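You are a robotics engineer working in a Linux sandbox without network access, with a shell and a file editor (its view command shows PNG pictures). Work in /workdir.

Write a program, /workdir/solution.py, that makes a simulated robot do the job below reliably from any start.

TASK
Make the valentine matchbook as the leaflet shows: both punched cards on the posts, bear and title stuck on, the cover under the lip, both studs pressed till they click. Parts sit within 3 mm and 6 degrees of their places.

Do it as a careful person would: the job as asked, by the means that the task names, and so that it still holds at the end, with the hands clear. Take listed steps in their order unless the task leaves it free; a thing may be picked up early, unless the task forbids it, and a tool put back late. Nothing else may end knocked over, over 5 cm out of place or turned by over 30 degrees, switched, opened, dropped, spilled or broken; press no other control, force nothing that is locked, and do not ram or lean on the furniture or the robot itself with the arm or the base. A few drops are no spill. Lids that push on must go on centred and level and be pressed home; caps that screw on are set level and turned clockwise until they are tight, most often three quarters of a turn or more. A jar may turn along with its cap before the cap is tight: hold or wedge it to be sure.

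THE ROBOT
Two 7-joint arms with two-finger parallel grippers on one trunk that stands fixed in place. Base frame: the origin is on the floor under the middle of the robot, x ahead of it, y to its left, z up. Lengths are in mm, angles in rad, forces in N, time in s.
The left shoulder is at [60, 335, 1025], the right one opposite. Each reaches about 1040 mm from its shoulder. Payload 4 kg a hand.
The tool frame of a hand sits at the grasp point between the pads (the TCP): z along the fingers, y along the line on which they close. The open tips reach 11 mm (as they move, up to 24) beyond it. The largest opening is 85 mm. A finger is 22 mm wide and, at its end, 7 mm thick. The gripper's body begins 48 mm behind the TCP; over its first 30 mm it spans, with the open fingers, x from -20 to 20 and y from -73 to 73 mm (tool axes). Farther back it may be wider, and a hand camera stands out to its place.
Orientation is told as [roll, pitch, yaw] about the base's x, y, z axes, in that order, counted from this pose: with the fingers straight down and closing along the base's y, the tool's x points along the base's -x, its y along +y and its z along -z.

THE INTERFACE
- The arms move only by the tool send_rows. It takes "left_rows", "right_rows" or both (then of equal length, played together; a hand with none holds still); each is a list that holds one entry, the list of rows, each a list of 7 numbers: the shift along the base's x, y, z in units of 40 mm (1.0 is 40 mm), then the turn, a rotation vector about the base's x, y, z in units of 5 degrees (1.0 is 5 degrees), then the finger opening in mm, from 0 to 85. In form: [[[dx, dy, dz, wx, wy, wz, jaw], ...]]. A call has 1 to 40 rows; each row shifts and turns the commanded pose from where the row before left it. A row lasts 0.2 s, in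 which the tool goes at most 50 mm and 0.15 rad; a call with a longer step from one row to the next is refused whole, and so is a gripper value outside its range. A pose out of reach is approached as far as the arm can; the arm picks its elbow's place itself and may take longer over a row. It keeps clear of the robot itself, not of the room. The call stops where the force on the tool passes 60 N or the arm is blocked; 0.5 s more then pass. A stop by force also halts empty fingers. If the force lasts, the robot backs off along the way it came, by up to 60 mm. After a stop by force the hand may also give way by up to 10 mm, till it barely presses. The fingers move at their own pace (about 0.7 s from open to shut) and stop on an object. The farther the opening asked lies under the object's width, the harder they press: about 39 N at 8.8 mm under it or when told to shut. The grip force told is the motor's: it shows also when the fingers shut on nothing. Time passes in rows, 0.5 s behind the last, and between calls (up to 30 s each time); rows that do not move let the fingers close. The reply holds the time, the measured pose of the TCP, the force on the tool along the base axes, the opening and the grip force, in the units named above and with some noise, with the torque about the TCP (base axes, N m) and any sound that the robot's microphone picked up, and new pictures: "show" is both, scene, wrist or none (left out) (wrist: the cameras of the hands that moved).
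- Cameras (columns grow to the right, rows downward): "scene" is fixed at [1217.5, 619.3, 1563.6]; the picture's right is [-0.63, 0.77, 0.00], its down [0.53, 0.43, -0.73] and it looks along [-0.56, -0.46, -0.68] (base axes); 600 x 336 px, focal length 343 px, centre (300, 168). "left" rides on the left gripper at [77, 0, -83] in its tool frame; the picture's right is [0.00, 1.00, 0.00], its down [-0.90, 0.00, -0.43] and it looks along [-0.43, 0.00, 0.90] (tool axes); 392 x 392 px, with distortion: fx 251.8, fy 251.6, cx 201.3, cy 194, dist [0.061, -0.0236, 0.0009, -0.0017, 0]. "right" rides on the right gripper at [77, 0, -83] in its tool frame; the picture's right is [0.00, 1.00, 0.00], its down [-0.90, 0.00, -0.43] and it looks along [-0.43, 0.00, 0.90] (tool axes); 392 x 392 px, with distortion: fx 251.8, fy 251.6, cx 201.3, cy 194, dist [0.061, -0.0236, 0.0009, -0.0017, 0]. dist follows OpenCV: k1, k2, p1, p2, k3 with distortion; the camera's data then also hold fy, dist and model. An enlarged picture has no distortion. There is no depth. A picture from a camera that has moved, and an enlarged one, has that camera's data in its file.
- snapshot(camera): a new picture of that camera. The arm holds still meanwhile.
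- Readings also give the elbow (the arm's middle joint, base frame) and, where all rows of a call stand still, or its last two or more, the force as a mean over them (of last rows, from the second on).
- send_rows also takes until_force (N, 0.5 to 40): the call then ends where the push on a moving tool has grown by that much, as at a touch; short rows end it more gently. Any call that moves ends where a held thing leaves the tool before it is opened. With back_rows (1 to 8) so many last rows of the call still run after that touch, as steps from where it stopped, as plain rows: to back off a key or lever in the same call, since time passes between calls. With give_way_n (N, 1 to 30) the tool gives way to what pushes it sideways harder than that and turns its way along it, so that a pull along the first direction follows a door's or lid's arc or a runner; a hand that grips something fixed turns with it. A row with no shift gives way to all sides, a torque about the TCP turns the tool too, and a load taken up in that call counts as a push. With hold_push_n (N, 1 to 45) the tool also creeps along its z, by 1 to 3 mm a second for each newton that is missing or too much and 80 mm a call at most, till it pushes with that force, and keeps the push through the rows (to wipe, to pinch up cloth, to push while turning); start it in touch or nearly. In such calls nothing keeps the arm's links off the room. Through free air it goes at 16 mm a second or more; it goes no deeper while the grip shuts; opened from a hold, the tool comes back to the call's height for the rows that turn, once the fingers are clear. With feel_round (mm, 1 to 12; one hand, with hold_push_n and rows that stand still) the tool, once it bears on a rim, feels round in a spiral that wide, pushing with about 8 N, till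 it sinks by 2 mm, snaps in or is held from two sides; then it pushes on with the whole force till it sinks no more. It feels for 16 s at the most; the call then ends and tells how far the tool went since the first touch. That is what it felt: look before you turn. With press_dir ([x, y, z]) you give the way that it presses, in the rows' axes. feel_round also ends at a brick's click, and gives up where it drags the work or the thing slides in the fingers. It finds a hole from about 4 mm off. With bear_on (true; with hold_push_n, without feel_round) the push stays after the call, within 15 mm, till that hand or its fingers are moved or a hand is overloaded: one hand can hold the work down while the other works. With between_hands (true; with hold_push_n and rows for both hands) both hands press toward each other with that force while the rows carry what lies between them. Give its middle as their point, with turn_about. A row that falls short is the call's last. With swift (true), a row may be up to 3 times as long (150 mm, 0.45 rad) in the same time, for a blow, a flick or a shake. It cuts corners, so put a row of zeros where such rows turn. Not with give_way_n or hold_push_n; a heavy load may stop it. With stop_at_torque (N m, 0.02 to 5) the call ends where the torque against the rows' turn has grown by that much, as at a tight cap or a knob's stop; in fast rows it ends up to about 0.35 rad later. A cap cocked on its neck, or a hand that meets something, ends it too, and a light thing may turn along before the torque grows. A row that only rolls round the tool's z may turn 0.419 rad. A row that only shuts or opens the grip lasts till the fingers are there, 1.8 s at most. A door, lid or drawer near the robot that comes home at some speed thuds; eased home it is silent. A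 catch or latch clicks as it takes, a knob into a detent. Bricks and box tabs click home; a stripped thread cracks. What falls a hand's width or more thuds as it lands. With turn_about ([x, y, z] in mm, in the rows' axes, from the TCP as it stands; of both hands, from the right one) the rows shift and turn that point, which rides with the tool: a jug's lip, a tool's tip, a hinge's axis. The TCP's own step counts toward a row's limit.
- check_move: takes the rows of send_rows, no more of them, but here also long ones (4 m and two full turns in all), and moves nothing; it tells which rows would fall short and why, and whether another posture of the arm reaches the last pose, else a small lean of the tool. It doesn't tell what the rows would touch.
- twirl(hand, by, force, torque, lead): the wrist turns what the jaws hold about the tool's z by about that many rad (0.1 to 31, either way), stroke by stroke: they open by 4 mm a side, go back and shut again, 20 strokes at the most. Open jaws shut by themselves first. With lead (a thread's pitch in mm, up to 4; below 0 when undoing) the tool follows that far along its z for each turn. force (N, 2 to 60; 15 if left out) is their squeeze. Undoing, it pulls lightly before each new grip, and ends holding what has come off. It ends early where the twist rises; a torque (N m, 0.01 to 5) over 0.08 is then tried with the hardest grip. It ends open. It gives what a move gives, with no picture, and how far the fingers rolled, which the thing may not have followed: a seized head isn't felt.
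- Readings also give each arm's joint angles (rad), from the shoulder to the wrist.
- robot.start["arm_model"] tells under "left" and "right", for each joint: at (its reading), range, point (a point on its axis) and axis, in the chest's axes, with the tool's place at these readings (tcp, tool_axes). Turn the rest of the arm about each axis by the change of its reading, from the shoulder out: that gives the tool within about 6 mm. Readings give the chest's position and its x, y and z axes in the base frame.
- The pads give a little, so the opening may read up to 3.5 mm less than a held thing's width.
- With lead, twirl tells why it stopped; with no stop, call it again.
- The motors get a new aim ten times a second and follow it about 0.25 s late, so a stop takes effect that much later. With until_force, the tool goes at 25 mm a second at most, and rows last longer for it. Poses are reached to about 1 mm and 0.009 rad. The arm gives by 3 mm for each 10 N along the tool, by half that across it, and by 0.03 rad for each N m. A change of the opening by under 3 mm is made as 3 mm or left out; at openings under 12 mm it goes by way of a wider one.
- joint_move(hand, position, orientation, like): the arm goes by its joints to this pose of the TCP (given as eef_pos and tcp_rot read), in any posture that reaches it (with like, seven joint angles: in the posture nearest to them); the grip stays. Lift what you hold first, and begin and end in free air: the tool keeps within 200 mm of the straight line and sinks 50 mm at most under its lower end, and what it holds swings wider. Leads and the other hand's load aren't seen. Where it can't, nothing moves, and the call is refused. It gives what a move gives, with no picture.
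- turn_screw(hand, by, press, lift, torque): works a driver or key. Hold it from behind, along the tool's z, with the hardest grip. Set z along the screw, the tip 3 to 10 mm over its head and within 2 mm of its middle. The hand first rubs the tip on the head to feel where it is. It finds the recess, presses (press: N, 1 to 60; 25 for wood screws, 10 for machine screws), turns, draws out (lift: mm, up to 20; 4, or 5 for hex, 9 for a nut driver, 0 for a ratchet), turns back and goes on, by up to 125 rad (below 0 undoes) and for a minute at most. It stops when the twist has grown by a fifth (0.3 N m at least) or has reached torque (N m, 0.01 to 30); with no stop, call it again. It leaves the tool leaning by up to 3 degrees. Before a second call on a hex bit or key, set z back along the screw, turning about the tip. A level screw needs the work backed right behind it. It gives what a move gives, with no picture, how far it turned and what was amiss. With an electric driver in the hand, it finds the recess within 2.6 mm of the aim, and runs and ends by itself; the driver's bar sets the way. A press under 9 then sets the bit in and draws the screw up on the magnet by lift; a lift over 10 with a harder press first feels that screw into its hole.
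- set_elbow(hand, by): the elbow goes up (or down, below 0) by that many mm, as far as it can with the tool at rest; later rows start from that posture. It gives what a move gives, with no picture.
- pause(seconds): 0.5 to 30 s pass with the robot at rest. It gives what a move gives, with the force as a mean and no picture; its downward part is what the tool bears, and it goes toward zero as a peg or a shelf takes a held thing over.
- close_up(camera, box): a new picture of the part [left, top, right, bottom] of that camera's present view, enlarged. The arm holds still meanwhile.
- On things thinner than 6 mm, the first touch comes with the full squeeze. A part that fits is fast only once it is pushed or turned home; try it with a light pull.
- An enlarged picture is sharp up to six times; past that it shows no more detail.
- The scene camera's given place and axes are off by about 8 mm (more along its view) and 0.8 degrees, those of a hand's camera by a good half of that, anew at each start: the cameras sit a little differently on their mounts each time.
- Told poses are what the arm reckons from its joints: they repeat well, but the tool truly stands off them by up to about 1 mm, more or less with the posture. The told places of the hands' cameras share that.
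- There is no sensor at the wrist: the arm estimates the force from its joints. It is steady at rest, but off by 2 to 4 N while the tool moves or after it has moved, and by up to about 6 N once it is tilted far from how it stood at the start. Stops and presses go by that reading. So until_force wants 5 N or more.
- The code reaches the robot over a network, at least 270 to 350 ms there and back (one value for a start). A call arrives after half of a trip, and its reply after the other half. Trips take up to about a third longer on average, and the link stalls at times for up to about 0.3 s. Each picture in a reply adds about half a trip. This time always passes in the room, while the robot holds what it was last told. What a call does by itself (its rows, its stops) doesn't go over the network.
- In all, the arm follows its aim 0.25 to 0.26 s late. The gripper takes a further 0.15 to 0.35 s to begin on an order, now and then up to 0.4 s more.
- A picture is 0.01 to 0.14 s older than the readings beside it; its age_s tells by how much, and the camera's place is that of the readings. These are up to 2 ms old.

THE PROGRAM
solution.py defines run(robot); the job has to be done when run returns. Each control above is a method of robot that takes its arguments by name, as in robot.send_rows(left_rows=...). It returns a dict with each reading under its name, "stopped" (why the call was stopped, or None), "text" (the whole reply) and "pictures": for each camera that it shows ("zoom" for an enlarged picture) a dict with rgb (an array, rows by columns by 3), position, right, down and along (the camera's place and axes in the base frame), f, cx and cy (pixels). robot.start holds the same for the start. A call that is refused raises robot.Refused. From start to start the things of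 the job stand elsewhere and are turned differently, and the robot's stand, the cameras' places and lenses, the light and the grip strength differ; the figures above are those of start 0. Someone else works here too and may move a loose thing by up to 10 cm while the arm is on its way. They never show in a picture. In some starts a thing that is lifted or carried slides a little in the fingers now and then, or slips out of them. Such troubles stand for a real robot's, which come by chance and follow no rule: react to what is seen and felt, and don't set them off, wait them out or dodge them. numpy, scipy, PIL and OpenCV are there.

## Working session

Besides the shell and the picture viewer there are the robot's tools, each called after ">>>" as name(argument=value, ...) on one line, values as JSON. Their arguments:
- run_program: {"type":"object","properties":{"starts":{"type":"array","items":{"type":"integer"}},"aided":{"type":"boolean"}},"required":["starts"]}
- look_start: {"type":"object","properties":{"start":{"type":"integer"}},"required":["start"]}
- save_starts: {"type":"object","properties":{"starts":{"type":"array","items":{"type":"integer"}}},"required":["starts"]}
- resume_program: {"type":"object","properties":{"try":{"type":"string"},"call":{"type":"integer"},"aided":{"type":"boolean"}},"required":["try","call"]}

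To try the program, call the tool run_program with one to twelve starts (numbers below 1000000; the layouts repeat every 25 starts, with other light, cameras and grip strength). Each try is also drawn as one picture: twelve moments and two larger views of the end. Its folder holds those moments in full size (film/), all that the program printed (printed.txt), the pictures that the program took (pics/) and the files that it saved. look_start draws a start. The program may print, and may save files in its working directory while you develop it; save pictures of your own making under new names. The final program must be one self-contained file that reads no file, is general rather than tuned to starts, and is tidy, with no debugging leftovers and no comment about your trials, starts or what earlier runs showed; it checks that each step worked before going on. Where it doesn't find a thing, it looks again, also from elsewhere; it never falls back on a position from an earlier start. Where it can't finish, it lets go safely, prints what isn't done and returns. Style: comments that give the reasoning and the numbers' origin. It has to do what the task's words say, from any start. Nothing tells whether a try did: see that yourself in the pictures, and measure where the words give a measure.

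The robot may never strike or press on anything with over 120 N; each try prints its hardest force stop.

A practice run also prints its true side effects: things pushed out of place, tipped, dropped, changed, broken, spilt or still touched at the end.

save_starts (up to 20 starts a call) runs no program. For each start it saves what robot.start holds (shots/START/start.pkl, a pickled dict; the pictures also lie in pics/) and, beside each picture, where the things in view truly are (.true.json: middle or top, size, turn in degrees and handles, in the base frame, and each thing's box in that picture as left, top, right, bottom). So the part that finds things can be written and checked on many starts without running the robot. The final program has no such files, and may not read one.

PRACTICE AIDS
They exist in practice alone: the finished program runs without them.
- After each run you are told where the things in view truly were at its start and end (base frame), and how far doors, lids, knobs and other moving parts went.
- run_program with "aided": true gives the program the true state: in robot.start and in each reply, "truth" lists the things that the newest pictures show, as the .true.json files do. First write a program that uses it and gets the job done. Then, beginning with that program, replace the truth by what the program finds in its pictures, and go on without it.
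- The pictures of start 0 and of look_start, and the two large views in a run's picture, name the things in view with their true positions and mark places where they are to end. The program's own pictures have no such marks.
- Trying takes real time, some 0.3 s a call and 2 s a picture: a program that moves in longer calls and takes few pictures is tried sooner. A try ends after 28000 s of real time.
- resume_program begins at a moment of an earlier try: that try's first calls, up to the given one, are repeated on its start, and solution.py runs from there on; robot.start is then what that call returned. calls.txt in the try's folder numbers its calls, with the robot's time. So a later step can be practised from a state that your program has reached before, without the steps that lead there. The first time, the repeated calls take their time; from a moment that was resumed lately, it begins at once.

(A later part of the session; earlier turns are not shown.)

```bash
cd /workdir; cat src/a_base.py src/b_kit.py
```

```text
"""Make the valentine matchbook: cards on the posts, bear, cover, lip, studs, title.

Lengths are in mm, angles in degrees, forces in N.  Places on the book are given in the book's frame:
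origin in the middle of the back panel's upper face, y along the wrap toward the lip, z up.
The sizes of the parts were measured in enlarged pictures, their places on the book in the leaflet.
"""
import itertools
from contextlib import contextmanager, suppress
from functools import cache

import cv2
import numpy as np
from scipy.ndimage import gaussian_filter1d, map_coordinates, maximum_filter1d
from scipy.optimize import least_squares, linprog
from scipy.spatial.transform import Rotation

UP = np.array([0.0, 0.0, 1.0])
DOWN = np.diag([-1.0, 1.0, -1.0])           # tool axes at roll = pitch = yaw = 0
CAMERA = np.array([77.0, 0.0, -83.0])       # the hand camera's place in the tool frame
WRIST, REACH = 309.0, 722.0                 # arm model: wrist behind the TCP; shoulder to wrist is 731 at most
YAW_RANGE = {"left": (-35.0, 305.0), "right": (-305.0, 25.0)}   # what the last joint allows
POSTURE = (-40, 25, -45, 80, 20, 85, 100)   # joint angles at rest; the right arm's are counted as a mirror image


class Failure(Exception):
    """A step could not be done; the text says what was seen or felt."""


class Slip(Failure):
    """What the fingers held has left them."""


class GiveUp(Exception):
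    """Trying again has not helped."""


# ---------------------------------------------------------------- geometry

def vec(*values):
    return np.array(values, float)


def turn(rotvec):
    return Rotation.from_rotvec(np.radians(rotvec)).as_matrix()


def rotvec(matrix):
    return np.degrees(Rotation.from_matrix(matrix).as_rotvec())


def heading(angle):
    return vec(np.cos(np.radians(angle)), np.sin(np.radians(angle)), 0)


def bearing(direction):
    return np.degrees(np.arctan2(direction[1], direction[0]))


def orient(yaw, tilt=0.0, toward=0.0):
    """Tool axes for fingers pointing down at this yaw, the wrist then leant by tilt toward a bearing."""
    return turn(tilt * heading(toward + 90)) @ turn(yaw * UP) @ DOWN


def tip(opening):
    """How far the finger tips lie beyond the TCP: 11 mm open, 24.5 shut, on a 57.5 mm link."""
    return np.sqrt(57.5 ** 2 - (37 - (85.4 - opening) / 2) ** 2) - 33


class Frame:
    """A place with axes; calling it turns local coordinates into the base frame."""

    def __init__(self, origin, axes=np.eye(3)):
        self.origin, self.axes = np.array(origin, float), axes

    def __call__(self, *point):
        return self.origin + np.asarray(point[0] if len(point) == 1 else point, float) @ self.axes.T

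    def local(self, points):
        return (np.asarray(points, float) - self.origin) @ self.axes

    def moved(self, shift, spin=(0, 0, 0)):
        return Frame(self(shift), self.axes @ turn(spin))

    def seen_from(self, other):
        return Frame(other.local(self.origin), other.axes.T @ self.axes)

    def carried_by(self, other):
        return Frame(other(self.origin), other.axes @ self.axes)

    @property
    def yaw(self):
        return bearing(self.axes[:, 0])

    def level(self):
        return Frame(self.origin, turn(self.yaw * UP))


def posed(anchor, axes, point):
    """The pose that brings a point of the tool (anchor) to a point of the room."""
    return Frame(point - axes @ anchor, axes)


def raised(frame, by):
    return Frame(frame.origin + by * UP, frame.axes)


def near(a, b):
    """Whether two sightings are of one thing; the narrowest things here are 14 mm wide."""
    return np.linalg.norm((a - b)[:2]) < 13


def carrying(held, place):
    """The pose that brings a part, which sits in the tool's frame as `held`, to a place."""
    return Frame((0, 0, 0)).seen_from(held).carried_by(place)


# ---------------------------------------------------------------- pictures

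def tint(rgb, shade=0.33):
    """Colours on a log scale on which a shadow counts `shade` times as much as a change of hue."""
    logs = np.log(np.float32(rgb) + 10)
    return logs - (1 - shade) * logs.mean(-1, keepdims=True)


class Picture:
    """A picture whose camera pose is corrected by the calibration of the hand that took it."""

    def __init__(self, data, arm):
        self.data, self.arm = data, arm
        self.rgb = data["rgb"].astype(np.float32)
        axes = np.column_stack([data["right"], data["down"], data["along"]])
        self.told = Frame(data["position"] - arm.skew, Rotation.from_matrix(axes).as_matrix())
        self.eye = self.mounted(arm.mount, arm.bias)

    def mounted(self, mount, bias):
        return Frame(self.told.origin + bias, self.told.axes).moved(mount[:3], mount[3:])

    def pixels(self, points):
        d, local = self.data, self.eye.local(points)
        depth = np.maximum(local[..., 2], 1.0)
        x, y = np.clip(local[..., 0] / depth, -1.2, 1.2), np.clip(local[..., 1] / depth, -1.2, 1.2)
        k1, k2, p1, p2, k3 = d["dist"] if d.get("dist") is not None else np.zeros(5)
        r2 = x * x + y * y
        gain = 1 + r2 * (k1 + r2 * (k2 + r2 * k3))
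        u = x * gain + 2 * p1 * x * y + p2 * (r2 + 2 * x * x)
        v = y * gain + p1 * (r2 + 2 * y * y) + 2 * p2 * x * y
        return np.stack([d["cx"] + d["f"] * u, d["cy"] + d.get("fy", d["f"]) * v], -1)

    def sample(self, image, points):
        """Values of a one-channel image at 3-D points; NaN outside the picture."""
        px = self.pixels(points) - 0.5
        return map_coordinates(image, [px[..., 1], px[..., 0]], order=1, cval=np.nan)

    def pixel_size(self, point):
        return np.linalg.norm(point - self.eye.origin) / self.data["f"]

    def red(self):
        """The mat is dark blue-green, so every part stands out from it in the red channel."""
        return self.rgb[..., 0]

    def redness(self):
        """About 0.4 on a stud, 0.27 on the lip and the title, under 0.15 on all else near the board."""
        red, green, _ = cv2.split(cv2.GaussianBlur(self.rgb, (0, 0), 0.8))
        return (red - green) / (red + green + 20)

    def yellowness(self):
        """0.15 or more on the brass of posts and pins, about 0 on all else."""
        _, green, blue = cv2.split(cv2.GaussianBlur(self.rgb, (0, 0), 0.6))
        return (green - blue) / (green + blue + 100)

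    def colour(self, points):
        return np.nan_to_num([np.nanmedian(self.sample(self.rgb[..., k], points)) for k in range(3)])

    def likeness(self, colour, shade, limit):
        """Brightest where the picture has this colour; all that differs by over `limit` is equally dark."""
        change = tint(cv2.GaussianBlur(self.rgb, (0, 0), 0.8), shade) - tint(colour, shade)
        return -np.minimum(np.linalg.norm(change, axis=2), limit).astype(np.float32)


def plane_grid(frame, half_x, half_y, step):
    x, y = np.meshgrid(np.arange(-half_x, half_x + step / 2, step),
                       np.arange(-half_y, half_y + step / 2, step), indexing="ij")
    return frame(np.stack([x, y, 0 * x], -1))


class Outline:
    """Points along a flat part's edge, on its upper face, with their outward normals."""

    def __init__(self, corners, thickness, holes=(), spacing=2.0, margin=2.0):
        corners = np.array([(x, y, 0.0) for x, y in corners]).reshape(-1, 3)
        points, normals = [], []
        for a, b in zip(corners, np.roll(corners, -1, 0)):
            length = np.linalg.norm(b - a)
            inset = min(margin, length / 3)
            for s in np.linspace(inset, length - inset, max(1, int(length / spacing))):
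                points.append(a + (b - a) * s / length)
                normals.append(np.cross(b - a, UP) / length)
        for (x, y, radius), angle in itertools.product(holes, range(0, 360, 20)):
            points.append(vec(x, y, 0) + radius * heading(angle))
            normals.append(-heading(angle))
        self.corners, self.thickness = corners, thickness
        self.points, self.normals = np.array(points), np.array(normals)


def box(x0, x1, y0, y1):
    return [(x0, y0), (x1, y0), (x1, y1), (x0, y1)]


def trace(picture, image, frame, outline, reach):
    """Look up to `reach` across the outline for the step from bright inside to dark outside.

    Gives which points found one, the rays to it in the camera's axes, and each one's uncertainty.
    """
    pixel = picture.pixel_size(frame.origin)
    blur = max(reach / 8, pixel)
    s = np.arange(-reach - 2 * blur, reach + 2 * blur, blur / 2)
    lines = outline.points[:, None] + s[:, None] * outline.normals[:, None]
    profile = picture.sample(image, frame(lines))
    seen = np.isfinite(profile).all(1)
    fall = -gaussian_filter1d(np.nan_to_num(profile), 2, axis=1, order=1, mode="nearest")
    rows, peak = np.arange(len(fall)), fall[:, 3:-3].argmax(1) + 3
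    before, top, after = (fall[rows, peak + k] for k in (-1, 0, 1))
    seen &= (top >= before) & (top >= after) & (top > 0)
    if seen.any():
        seen &= top > 0.3 * np.percentile(top[seen], 75)
    offset = s[peak] + blur / 4 * (before - after) / np.minimum(before - 2 * top + after, -1e-6)
    found = outline.points + offset[:, None] * outline.normals
    # An edge that faces the camera shows its cut side too, which may pass for part or for ground.
    view = frame.local(picture.eye.origin) - outline.points
    side = outline.thickness * np.maximum((view * outline.normals).sum(1) / view[:, 2], 0)
    found -= 0.5 * side[:, None] * outline.normals
    return seen, picture.eye.local(frame(found[seen])), (max(reach / 8, 0.5 * pixel, 0.1) + side)[seen]


def misfit(eye, frame, outline, seen, rays, sigma):
    """By how many sigmas the traced rays miss the outline when the part lies at `frame`."""
    eye = eye.seen_from(frame)
    rays = rays @ eye.axes.T
    hits = eye.origin - rays * (eye.origin[2] / rays[:, 2:])
    return ((hits - outline.points[seen]) * outline.normals[seen]).sum(1) / sigma


def tamed(residuals):
    """Cauchy weighting, so that edges of fingers, shadows or print do not pull a fit."""
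    return np.sign(residuals) * np.sqrt(np.log1p(residuals ** 2))


FLAT = vec(20, 20, 0.01, 0.01, 0.01, 20)    # how free each of x, y, z and the three turns is in a fit


def fit(picture, image, frame, outline, reach=8.0, freedom=FLAT):
    """Draw an outline onto a part's edges, coarse to fine. Gives its frame and the points that agree."""
    change, agree = np.zeros(6), np.zeros(len(outline.points), bool)
    finest = max(min(reach, 1.2), 3 * picture.pixel_size(frame.origin))
    for r in np.geomspace(max(reach, finest), finest, 4):
        edges = trace(picture, image, frame.moved(change[:3], change[3:]), outline, r)
        if edges[0].sum() < 8:
            return frame, agree

        def errors(c):
            return misfit(picture.eye, frame.moved(c[:3], c[3:]), outline, *edges)

        change = least_squares(lambda c: np.r_[tamed(errors(c)), c / freedom], change,
                               x_scale=np.minimum(freedom, 1), method="lm").x
    agree[np.flatnonzero(edges[0])[np.abs(errors(change)) < 2.5]] = True
    return frame.moved(change[:3], change[3:]), agree


# ---------------------------------------------------------------- arms

class Arm:
    """One arm, worked in base coordinates that are corrected by its own small `bias`."""

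    def __init__(self, robot, side, shared):
        self.robot, self.side, self.shared = robot, side, shared
        sign = 1 if side == "left" else -1
        self.shoulder = vec(60, sign * 335, 1025)
        self.home = Frame((480, sign * 420, 1100), orient(sign * 90))     # higher than anything on the table
        self.lens = robot.start["pictures"][side]
        self.mount, self.bias, self.skew, self.skews = np.zeros(6), np.zeros(3), np.zeros(3), []
        self.jaw = 85.0
        self.aim = self.tool
        self.busy = False                   # while it has to stay where it is
        self.source = None                  # while it holds something: the pose in which it took it

    def call(self, control, **arguments):
        try:
            return getattr(self.robot, control)(**arguments)
        except self.robot.Refused as refusal:
            self.aim = self.tool
            raise Failure(f"the {self.side} arm refused {control}: {refusal}") from refusal

    def reading(self, name):
        return self.shared["reply"][f"{self.side}_{name}"]

    @property
    def tool(self):
        return Frame(self.reading("eef_pos") + self.bias,
                     Rotation.from_euler("xyz", self.reading("tcp_rot")).as_matrix() @ DOWN)

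    @property
    def support(self):
        """The upward force on the tool."""
        return self.reading("ft_force")[2]

    def lean_and_yaw(self, axes):
        """Split an orientation into a lean and a yaw within the wrist's range, so turns go the right way round."""
        back = -axes[:, 2]
        lean = np.degrees(np.arccos(np.clip(back[2], -1, 1))) * heading(bearing(back) + 90)
        yaw = bearing((turn(-lean) @ axes @ DOWN)[:, 0])
        middle = np.mean(YAW_RANGE[self.side])
        return np.r_[lean[:2], middle + (yaw - middle + 180) % 360 - 180]

    def reaches(self, pose):
        low, high = YAW_RANGE[self.side]
        return (np.linalg.norm(pose(0, 0, -WRIST) - self.shoulder) < REACH
                and low <= self.lean_and_yaw(pose.axes)[2] <= high)

    def between(self, start, goal, speed):
        """Poses from one to another, at steps of `speed` mm and at most 7.5 degrees."""
        a, b = self.lean_and_yaw(start.axes), self.lean_and_yaw(goal.axes)
        count = int(max(np.linalg.norm(goal.origin - start.origin) / speed, np.linalg.norm(b - a) / 7.5)) + 1
        return [Frame(origin, turn(vec(*angles[:2], 0)) @ orient(angles[2]))
                for origin, angles in zip(np.linspace(start.origin, goal.origin, count + 1), np.linspace(a, b, count + 1))]

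    def rows_to(self, pose, speed):
        rows = []
        for step in self.between(self.aim, pose, speed)[1:]:
            rows.append([*(step.origin - self.aim.origin) / 40, *rotvec(step.axes @ self.aim.axes.T) / 5, self.jaw])
            self.aim = step
        return rows

    def send(self, rows, rest=1, **options):
        rows = np.array(rows + [[0] * 6 + [self.jaw]] * rest, float).tolist()
        for first in range(0, len(rows), 40):
            reply = self.call("send_rows", **{f"{self.side}_rows": [rows[first:first + 40]]}, **options)
            self.shared["reply"] = reply
            self.shared["snaps"] += "heard: snap" in reply["text"]
            log_reply(self, reply)
            if reply["stopped"]:
                self.aim = self.tool
                if "left the tool" in reply["stopped"]:
                    self.source = None
                    raise Slip(f"something slipped out of the {self.side} hand")
                raise Failure(f"the {self.side} hand was stopped: {reply['stopped']}")

    def follow(self, *poses, speed=35.0, rest=1):
        """Go on from the commanded pose, as is right while touching something."""
< truncated lines 349-385 >
... speed=speed)

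    def lower(self, pose, *heights):
        """Come down over a pose by way of these heights.

        Joint friction scatters each stop by about 0.3 mm, so only half of what is left gets corrected.
        """
        self.go(raised(pose, heights[0]), speed=10)
        for height in heights[1:]:
            error = self.tool.seen_from(self.aim)
            self.aim = self.aim.moved(error.origin / 2, rotvec(error.axes) / 2)
            self.follow(raised(pose, height), speed=2)

    def grip(self, opening):
        self.jaw = opening
        self.send([], rest=5)
        return self.reading("grip_width")

    def seize(self, width, *openings):
        """Close on a thing of this width, to the first of these openings that gives a firm grip."""
        pose, before = self.aim, self.jaw
        for opening in openings:
            if abs(self.grip(opening) - (width - 1)) < 2.5 and self.reading("grasp_force") > 10:      # the pads give
                self.source = pose
                return
        log("no grip", self.reading("grip_width"), self.reading("grasp_force"))
        self.grip(before)
        raise Failure(f"the {self.side} hand did not get a grip")

    def release(self, opening):
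        self.source = None
        self.grip(opening)

    def steer(self, spot, sink=0.0):
        """The arm yields aslant under load and drags what it bears on. This step takes that drift from a spot back."""
        self.shift(0.8 * (spot - self.tool.origin) * vec(1, 1, 0) - UP * sink, speed=1.0, rest=2)

    def press(self, force, step=2.0, depth=40.0):
        """Sink until the tool bears `force` more than now, or something clicks. Says whether it got that far.

        A force stop would make the other hand give way too, so this goes by steps.
        """
        base, spot, snaps = self.support, self.tool.origin, self.shared["snaps"]
        for _ in range(int(depth / step)):
            self.steer(spot, step)
            if self.support - base >= force or self.shared["snaps"] > snaps:
                return True
        return False

    def feel_round(self):
        """Feel for a hole within 4 mm. Such a call always ends with a stop."""
        with suppress(Failure):
            self.send([], rest=3, hold_push_n=5, feel_round=4, press_dir=[0, 0, -1])

    def ease(self):
        """Take the load off without dragging what the tool bears on."""
        self.follow(self.tool, speed=3, rest=2)

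    def picture(self, data):
        """The told places of camera and tool disagree by a steady millimetre or so; the tool's is taken as right."""
        self.skews.append(data["position"] + self.bias - self.tool(CAMERA))
        self.skew = np.median(self.skews, axis=0)
        return Picture(data, self)

    def snapshot(self):
        return self.picture(self.call("snapshot", camera=self.side)["pictures"][self.side])

    def zoom(self, points, margin=10.0):
        """An enlarged picture that holds these points with a margin in mm around them."""
        tool = self.tool
        axes = tool.axes @ np.column_stack([(0, 1, 0), (-0.902, 0, -0.431), (-0.431, 0, 0.902)])
        view = Picture(dict(self.lens, position=tool(CAMERA) - self.bias + self.skew,
                            right=axes[:, 0], down=axes[:, 1], along=axes[:, 2]), self)
        points, size = np.atleast_2d(points), view.rgb.shape[0]
        px = np.clip(view.pixels(points), 0, size)
        half = np.ptp(px, axis=0).max() / 2 + margin / view.pixel_size(points.mean(0))
        half = int(np.clip(half, size / 12 + 1, size / 2))
        u, v = np.clip((px.min(0) + px.max(0)) / 2, half, size - half).astype(int).tolist()
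        reply = self.call("close_up", camera=self.side, box=[u - half, v - half, u + half, v + half])
        return self.picture(reply["pictures"]["zoom"])


# ---------------------------------------------------------------- the kit

WRAP_Z = 769.0                              # first guess of the wrap's height; each hand then feels it
MAT, TABLE = -11.0, -19.0                   # heights under the wrap's upper face
WRAP = Outline(box(-35, 35, -147, 82), 1.0, spacing=3)
POSTS, POST_TOP = ((18, 43), (-18, 43)), 6.6
CLOSED, COVER_TOP = Outline(box(-35, 35, -53, 51.5), 1.0, spacing=3), 7.3
LIP, LIP_TOP, STUD_TOP = Outline(box(-35, 35, 29, 51.5), 1.0), 7.8, 17.0
SOCKET = Outline([1.3 * heading(a)[:2] for a in range(0, 360, 20)], 0.0)
HOLDERS, HOLDER_TOP, HOLDER_FLOOR = ((-75, -160), (-75, -205)), -2.5, -6.7
CARD = Outline(box(-29, 29, -48, 48), 1.2, holes=[(-18, 41, 3), (18, 41, 3)])
TITLE = Outline([(-28, -7), (28, -7), (28, 7), (-28, 7), (-20.4, 0)], 2.0)
BEAR = Outline([(-7.5, -32), (-2.8, -31.5), (-0.5, -29), (6.8, -28.1), (8.2, -26), (8.5, -23), (11.2, -19.8),
                (10.6, -18.3), (7.8, -17.8), (7.4, -13), (12.4, -4.6), (12.7, -0.7), (9, 5.1), (9.4, 15.5),
                (5.2, 16.9), (4.6, 26.1), (6, 30.4), (4.2, 32.1), (-0.8, 30.3), (-5.9, 32.2), (-7.6, 30.3),
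                (-5.9, 25.6), (-6.2, 17.1), (-9.4, 15.8), (-9.4, 3.7), (-12, 0.9), (-12.8, -2.3), (-9.4, -10.8),
                (-6.8, -13.1), (-7.4, -18.1), (-11.2, -21.9), (-9.2, -24.3), (-10, -26), (-9.4, -30.5)], 2.4)

# Boxes (x0, x1, y0, y1, top, slant in x per height) that a hand keeps out of: table, board, the craft
# things behind the board, and the leaflet's slanting stand on its left with the ribs that prop it.
ROOM = [(-160, 900, -900, 900, TABLE, 0), (-105, 95, -300, 240, MAT, 0), (150, 900, -900, 900, 40, 0),
        (-135, -62, 258, 750, 250, 0.52), (-60, 110, 330, 750, 250, 0)]
# What stands on the board, in the same form: the plinth under the wrap, the parts' beds, the stud holders.
FIXTURES = [(-31, 31, -115, 62, -1, 0), (20, 50, 152, 218, 1, 0), (20, 50, -278, -212, 1, 0),
            (-65, -55, 152, 188, 1, 0), (-75, -44, -269, -261, 1, 0)]
FIXTURES += [(x - 7, x + 7, y - 7, y + 7, HOLDER_TOP, 0) for x, y in HOLDERS]


def bounds(points):
    """The box under these points."""
    (x0, y0, _), (x1, y1, top) = np.min(points, 0), np.max(points, 0)
    return x0, x1, y0, y1, top, 0


def grown(boxes, sideways, upward):
    return np.add(boxes, (-sideways, sideways, -sideways, sideways, upward, 0)).tolist()


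def heights(boxes, points):
    """How high the boxes stand at each point."""
    x0, x1, y0, y1, top, _ = np.transpose(boxes)
    x, y = points[:, :1], points[:, 1:2]
    return np.where((x0 <= x) & (x <= x1) & (y0 <= y) & (y <= y1), top, TABLE).max(1)


@cache
def hand_balls(opening):
    """Points and balls (x, y, z, radius) that stand for fingers, links, body, camera and wrist, in the tool frame."""
    end, half = tip(opening), opening / 2
    fingers = [(x, side * (half + out), end - back, 0) for x in (-11, -4, 4, 11) for side in (-1, 1)
               for out, back in ((0, 0), (0, 12), (0, 24), (7, 0), (7, 6), (14, 12), (14, 24))]
    links = [(0, side * (half / 2 + 30), -30, 18) for side in (-1, 1)]
    body = [(0, y, -63, 24) for y in (-50, -17, 17, 50)]
    return np.array(fingers + links + body + [(77, 0, -95, 25)] + [(0, 0, z, 46) for z in range(-125, -310, -45)])


def clearance(pose, balls, boxes):
    """The least distance between a hand and boxes that stand on the ground; pose and boxes share one frame."""
    x, y, z = pose(balls[:, :3]).T[..., None]
    x0, x1, y0, y1, top, slant = np.transpose(boxes)
    gaps = np.stack([np.maximum(x0 + slant * z - x, x - x1 - slant * z), np.maximum(y0 - y, y - y1), z - top])
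    distance = np.linalg.norm(np.maximum(gaps, 0), axis=0) + np.minimum(gaps.max(0), 0)
    return (distance - balls[:, 3:]).min()


def pinch(point, axes, opening, depth):
    """The pose in which the pads close round `point` and their lowest corner is `depth` under it."""
    slope = axes[2, 0]
    low = np.clip(25 * slope, -11, 11)      # the more the hand leans, the nearer its low corner the pad bears
    return posed(vec(-low, 0, tip(opening)), axes, point - UP * (depth - (11 - abs(low)) * abs(slope)))


def paint(corners, size, step, yaw):
    """A polygon as a mask on a square plane_grid, turned by yaw."""
    corners = np.array(corners)[:, :2] @ turn(yaw * UP)[:2, :2].T
    mask = np.zeros((int(2 * size / step + 1.5),) * 2, np.uint8)
    cv2.fillPoly(mask, [np.round(((corners + size) / step)[:, ::-1] * 16).astype(np.int32)], 1, shift=4)
    return mask


def flatten(picture, image, frame, half_x, half_y, step):
    """A plane as seen from straight above; what is out of view gets the picture's median."""
    blur = max(0.5, 0.4 * step / picture.pixel_size(frame.origin))
    grid = plane_grid(frame, half_x, half_y, step)
    return cv2.merge([np.nan_to_num(picture.sample(channel, grid), nan=np.median(channel)).astype(np.float32)
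                      for channel in cv2.split(cv2.GaussianBlur(image, (0, 0), blur))])


def sweep(picture, image, around, half, outline, yaws, step, rate):
    """Try a shape at all places and yaws on a plane. Gives the frame that `rate` scores best, and that score."""
    size = np.ceil((np.linalg.norm(outline.corners, axis=1).max() + 8) / step) * step
    flat = flatten(picture, image, around, half[0] + size, half[1] + size, step)
    best = (around, -np.inf)
    for yaw in yaws:
        score = rate(flat, paint(outline.corners, size, step, yaw).astype(np.float32), size, yaw)
        score = np.where(score <= 1, score, -1)         # a blank patch has no correlation
        i, j = np.unravel_index(score.argmax(), score.shape)
        if score[i, j] > best[1]:
            best = (around.moved(vec(i * step - half[0], j * step - half[1], 0), yaw * UP), float(score[i, j]))
    return best


def widened(mask, pixels):
    return np.float32(cv2.distanceTransform(np.uint8(mask == 0), cv2.DIST_L2, cv2.DIST_MASK_PRECISE) <= pixels + 0.3)


def search(picture, image, around, half, outline, yaws, step=2.0, rim=8.0):
    """Where a bright shape with a dark rim fits best. Gives its frame and the correlation."""
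    def rate(flat, shape, *_):
        return cv2.matchTemplate(flat, shape, cv2.TM_CCOEFF_NORMED, mask=widened(shape, rim / step))

    return sweep(picture, image, around, half, outline, yaws, step, rate)


class Part:
    """A flat part, pinched across x. Its bed is given on the board, its place on the book."""

    yaws = range(-90, 90, 10)               # most outlines are the same both ways round; a fall does not turn it that far

    def __init__(self, name, outline, bed, place):
        self.name, self.outline, self.place = name, outline, vec(*place)
        self.bed = vec(*bed, outline.thickness + 1)
        self.half = np.abs(outline.corners).max(0)[:2]
        self.width = 2 * self.half[0]
        self.area = np.pad(2.0 * np.argwhere(paint(outline.corners, 50, 2, 0)) - 50, ((0, 0), (0, 1)))
        self.frame = None                   # where it was last known to lie
        self.face = None                    # the picture in which it was first found, and its frame there
        self.lost = True                    # whenever it may not lie there

    def hunt(self, picture, around, half, yaws, step):
        """Its rough frame and a score. If it was never seen, it has to stand out from the dark mat."""
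        if self.face is None:
            return search(picture, picture.red(), around, half, self.outline, yaws, step, 4)
        return self.recognise(picture, around, half, yaws, step)


class Card(Part):
    depth, least_depth = 3.8, 3.0           # how far the finger tips should, and must, get under its upper face
    spots, spins = (-10, -20, -33, 5, 20, 33, -38, 38), (0,)        # where and which way it can be pinched

    def grips(self):
        """Points along y and leans; upright and near the middle if the room allows."""
        return [(y, lean) for ys in (self.spots[:3], self.spots[3:]) for lean in range(0, 50, 10) for y in ys]

    @staticmethod
    def colour(picture, frame):
        return picture.colour(plane_grid(frame.moved((0, 22, 0)), 20, 12, 2))       # no finger hides this end

    def recognise(self, picture, around, half, yaws, step):
        """By its hue alone, which is all that tells the pink card from the wrap."""
        return search(picture, picture.likeness(self.colour(*self.face), 0.1, 0.15), around, half, CARD, yaws, step, 6)

    def follow(self, picture, guess, freedom, reach=2):
        """Its exact frame, if the guess is right to within `reach`, and the share of its edge that was seen."""
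        frame, agree = fit(picture, picture.likeness(self.colour(picture, guess), 0.33, 0.25), guess, CARD, reach, freedom)
        log("card", frame.seen_from(guess), rotvec(frame.seen_from(guess).axes), agree.mean())
        return frame, agree.mean()

    def see(self, picture, guess):
        """Its exact frame within 10 mm and 8 degrees of a guess, and a score."""
        image = picture.likeness(self.colour(picture, guess), 0.1, 0.15)
        frame, likeness = search(picture, image, guess, (10, 10), CARD, range(-8, 9, 2), 1, 4)
        frame, share = self.follow(picture, frame, vec(9, 9, 0.3, 0.5, 0.5, 9), 3)
        return frame, (likeness + share) / 2


class Sticker(Part):
    """It is pinched at `hold` along y and pinned down at `pin`. It is thick enough to be taken off a bare top.

    Its route from the bed does not run along any edge, over which it could tumble glue side up if it fell.
    """

    spots, spins = (0, -8, 8), (0, 90, -90)

    def __init__(self, name, outline, bed, place, hold, pin, route):
        super().__init__(name, outline, bed, place)
        self.hold, self.pin, self.route = hold, pin, route
        self.depth, self.least_depth = outline.thickness + 1.2, outline.thickness - 0.8

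    def grips(self):
        return [(self.hold, 45)]            # so far over, the hand leaves room for the other

    def recognise(self, picture, around, half, yaws, step):
        """By its print as first seen, whatever lies behind it."""
        def rate(flat, shape, size, yaw):
            first, frame = self.face
            face = flatten(first, first.rgb, frame.moved((0, 0, 0), -yaw * UP), size, size, step)
            return cv2.matchTemplate(tint(flat), tint(face), cv2.TM_CCOEFF_NORMED, mask=shape)

        return sweep(picture, picture.rgb, around, half, self.outline, yaws, step, rate)

    def see(self, picture, guess):
        """Its exact frame within 8 mm and 12 degrees of a guess, and a score."""
        if self.face is not None:
            return self.recognise(picture, guess, (8, 8), np.arange(-12, 12.1, 0.75), 0.5)
        frame, likeness = self.hunt(picture, guess, (10, 10), range(-8, 9, 4), 1)
        frame, agree = fit(picture, picture.red(), frame, self.outline, 3, vec(9, 9, 0.3, 0.1, 0.1, 9))
        return frame, (likeness + agree.mean()) / 2


class Title(Sticker):
    def hunt(self, picture, around, half, yaws, step):
        """As a red bar: its fine print is only recognised once its height and slope are known."""
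        return search(picture, picture.redness(), around, half, self.outline, yaws, step, 4)
```

```bash
cd /workdir; sed -n 340,392p src/a_base.py; cat src/c_job.py
```

```text
            if reply["stopped"]:
                self.aim = self.tool
                if "left the tool" in reply["stopped"]:
                    self.source = None
                    raise Slip(f"something slipped out of the {self.side} hand")
                raise Failure(f"the {self.side} hand was stopped: {reply['stopped']}")

    def follow(self, *poses, speed=35.0, rest=1):
        """Go on from the commanded pose, as is right while touching something."""
        self.send([row for pose in poses for row in self.rows_to(pose, speed)], rest)

    def play(self, steps, speed):
        """Follow (pose, opening) pairs."""
        rows = []
        for pose, self.jaw in steps:
            rows += self.rows_to(pose, speed)
        self.send(rows, rest=2)

    def pose_at(self, angles):
        """Where the tool stands at these joint angles, by the arm's model."""
        model = self.robot.start["arm_model"][self.side]
        pose = Frame(model["tcp"], np.transpose(model["tool_axes"]))
        for change, point, axis in reversed(list(zip(angles - model["at"], model["point"], model["axis"]))):
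            spin = turn(np.degrees(change) * np.array(axis))
            pose = Frame(point + spin @ (pose.origin - point), spin @ pose.axes)
        return Frame(pose.origin + self.robot.start["chest position"], pose.axes)

    def unwind(self):
        """Take up the rest posture, every joint far from its ends. A joint move strays too far if it is over 100 degrees."""
        now, goal = np.array(self.reading("joint angles")), np.radians(POSTURE)
        stages = np.linspace(now, goal, int(np.degrees(np.abs(goal - now).max()) / 100) * 2 + 2)[1:-1]
        for pose, angles in [(self.pose_at(angles), angles) for angles in stages] + [(self.home, goal)]:
            self.shared["reply"] = self.call(
                "joint_move", hand=self.side, position=pose.origin.tolist(), like=angles.tolist(),
                orientation=Rotation.from_matrix(pose.axes @ DOWN).as_euler("xyz").tolist())
            log("unwound", self.side, np.degrees(self.reading("joint angles")).round(), self.tool.origin)
        self.aim = self.tool

    def shift(self, by, speed=10.0, rest=1):
        self.follow(Frame(self.aim.origin + by, self.aim.axes), speed=speed, rest=rest)

    def go(self, *poses, speed=35.0, jaw=None):
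        """Go through free air, from the measured pose so that errors do not add up."""
        self.aim = self.tool
        self.jaw = self.jaw if jaw is None else jaw
        self.follow(*poses, speed=speed)

    def lower(self, pose, *heights):
        """Come down over a pose by way of these heights.

        Joint friction scatters each stop by about 0.3 mm, so only half of what is left gets corrected.
        """
        self.go(raised(pose, heights[0]), speed=10)


# ---------------------------------------------------------------- the job

CORNER = vec(-11, 0, tip(0))                # the low corner of shut fingers when the camera is on the upper side
PRESSER = orient(118, 60, 118)              # the left hand's thin way in beside the right one, clear of the stand
CALIBRATION_VIEWS = {                       # yaw, distance, lean, bearing of the lean, place along the wrap
    "right": [(-10, 280, 0, 180, -60), (-270, 230, 10, -90, -60), (-180, 200, 25, 180, -30), (-90, 140, 20, -90, 30)],
    "left": [(10, 280, 0, 180, 0), (270, 230, 10, 135, -30), (180, 200, 25, 180, -30), (90, 140, 15, 135, 20)]}


class Bench:
    """The two arms at the board: getting about, and finding the wrap."""

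    def __init__(self, robot):
        self.shared = {"reply": robot.start, "snaps": 0}
        self.left, self.right = Arm(robot, "left", self.shared), Arm(robot, "right", self.shared)
        self.board = self.book = None       # the wrap where it first lay, and where it lies now

    def hands(self):
        return [arm for arm in (self.right, self.left) if not arm.busy]

    def free(self, arm, pose, opening, boxes=(), margin=1.0):
        return arm.reaches(pose) and clearance(pose.seen_from(self.board), hand_balls(opening), ROOM + list(boxes)) > margin

    def gate(self):
        """The left hand's way in and out, in front of the leaflet stand."""
        return Frame(self.board(-150, 130, 220), orient(70))

    def travel(self, arm, pose, jaw=None, height=55.0):
        """Go up, over and down, with the finger tips at least `height` over the wrap on the way."""
        here, level = arm.tool, self.board.origin[2] + height + 24
        path = [raised(here, level - here.origin[2])] if here.origin[2] < level else []
        if arm is self.left and (self.board.local(here.origin)[1] > 260) != (self.board.local(pose.origin)[1] > 260):
            path.append(self.gate())
        if pose.origin[2] < level:
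            path.append(raised(pose, level - pose.origin[2]))
        arm.go(*path, pose, jaw=jaw)
        error = arm.tool.seen_from(pose)
        if np.linalg.norm(error.origin) > 4 or np.linalg.norm(rotvec(error.axes)) > 3:
            raise Failure(f"the {arm.side} arm did not reach the pose asked of it")

    def rest(self, arm, jaw=None):
        self.travel(arm, arm.home, jaw)
        log("rest", arm.side, np.degrees(arm.reading("joint angles")).round())
        if arm.reading("joint angles")[5] < 0:      # the wrist has flipped over on the way
            arm.unwind()

    def make_way(self, arm):
        """Send the other hand to its rest, unless it is there or busy."""
        other = self.left if arm is self.right else self.right
        if not other.busy and np.linalg.norm(other.tool.origin - other.home.origin) > 20:
            self.rest(other)

    def let_go(self, arm):
        """Put what the hand holds back where it came from, and lift the hand clear."""
        if arm.source is not None:
            with suppress(Failure):
                self.travel(arm, raised(arm.source, 12))
                arm.lower(arm.source, 5, 0.5)
            arm.release(arm.reading("grip_width") + 10)
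        if arm.tool.origin[2] < WRAP_Z + 70:
            arm.go(raised(arm.tool, 30), speed=6)

    @contextmanager
    def guarded(self):
        """If what is done within fails, say why and free the hands, ready for another try."""
        try:
            yield
        except Failure as failure:
            print(f"trouble: {failure}")
            log("TROUBLE", failure); truth(self.left.robot, *(["stud"] if 'stud' in self.now else ["punched", "padded"]), cam="scene")
            for arm in self.hands():
                with suppress(Failure):
                    self.let_go(arm)
            checkpoint(self, "trouble")

    def viewpoint(self, arm, target, yaw, distance, lean=0.0, toward=None, aside=10.0):
        """A pose with the target `distance` from the camera and `aside` degrees off the fingers' direction.

        The wrist leans toward the shoulder, or as asked, by as much more as reach and room need.
        """
        toward = bearing(arm.shoulder - target) if toward is None else toward
        anchor = CAMERA + distance * (turn(vec(0, -aside, 0)) @ UP)
        for more, swing in itertools.product(range(0, 45, 3), (0, -25, 25)):
            pose = posed(anchor, orient(yaw, lean + more, toward + swing), target)
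            if self.free(arm, pose, 85, margin=12):
                return pose
        raise Failure(f"the {arm.side} hand cannot look at {np.round(target)}")

    def find_wrap(self):
        """Find the long bright wrap on the dark board, from high above."""
        for y in (-60, -200, 60):
            self.right.go(Frame((560, y, 1090), orient(-20, 10, 180)))
            picture = self.right.snapshot()
            frame, score = search(picture, picture.red(), Frame((640, y, WRAP_Z)), (159, 219), WRAP,
                                  range(-24, 25, 3), step=3, rim=18)
            frame, agree = fit(picture, picture.red(), frame, WRAP)
            log("wrap coarse", frame, score, agree.mean())
            if score > 0.7 and agree.mean() > 0.6:
                self.book = self.board = frame
                return
        raise Failure("the wrap is not to be seen on the table")

    def calibrate(self, arm):
        """Find how the camera sits on its mount, from views of the wrap and a touch. Gives the wrap's frame."""
        shots = []
        for yaw, distance, lean, toward, y in CALIBRATION_VIEWS[arm.side]:
            self.travel(arm, self.viewpoint(arm, self.book(0, y, 0), yaw, distance, lean, toward, aside=18), jaw=85)
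            picture = arm.zoom(self.book(WRAP.corners), margin=18)
            frame, agree = fit(picture, picture.red(), self.book, WRAP, 14, vec(20, 20, 5, 0.5, 0.5, 5))
            log("view", arm.side, yaw, frame, agree.mean())
            if agree.mean() > 0.45:
                shots.append((picture, trace(picture, picture.red(), frame, WRAP, 2.0)))
        if len(shots) < 3:
            raise Failure(f"the {arm.side} camera does not show the wrap well enough")
        seen = self.solve_mount(shots, self.book, 20.0)[1]
        axes = orient(-90, 30, -90) if arm is self.right else PRESSER
        self.travel(arm, posed(CORNER, axes, seen(0, -10, 7)), jaw=0)
        if not arm.press(5, depth=20):
            raise Failure("the wrap is not felt where it is seen")
        height = arm.tool(CORNER)[2] + 0.3  # pad and card give that much under 5 N
        log("felt", seen, height, arm.reading("ft_force"))
        arm.shift(15 * UP)
        arm.mount, wrap = self.solve_mount(shots, raised(seen, height - seen.origin[2]), 0.1)
        return wrap

    @staticmethod
    def solve_mount(shots, guess, height_error):
        # Unknowns and their spreads: the mount, the wrap's place and yaw, and the arm's own error in each view.
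        spread = np.r_[4, 4, 10, [0.3] * 3, 20, 20, height_error, 5, ([0.4] * 3 + [0.05] * 3) * len(shots)]

        def wrap(c):
            return guess.level().moved(c[6:9], c[9] * UP)

        def errors(c):
            return np.concatenate([misfit(p.mounted(c[:6] + own, 0), wrap(c), WRAP, *edges)
                                   for (p, edges), own in zip(shots, c[10:].reshape(-1, 6))])

        c = np.zeros(len(spread))
        for weigh in (lambda r: r / 3, tamed):
            c = least_squares(lambda c: np.r_[weigh(errors(c)), c / spread], c, x_scale=spread, method="lm").x
        log("mount", c[:6], wrap(c), "rms", np.median(np.abs(errors(c))))
        return c[:6], wrap(c)

    def set_up(self):
        """Find the wrap and bring both hands to agree on where it is."""
        for arm in (self.left, self.right):
            arm.go(raised(arm.tool, arm.home.origin[2] - arm.tool.origin[2]))
            arm.unwind()
        self.find_wrap()
        self.book = self.board = self.calibrate(self.right)
        self.rest(self.right)
        self.left.bias = self.book.origin - self.calibrate(self.left).origin
        self.rest(self.left)
```

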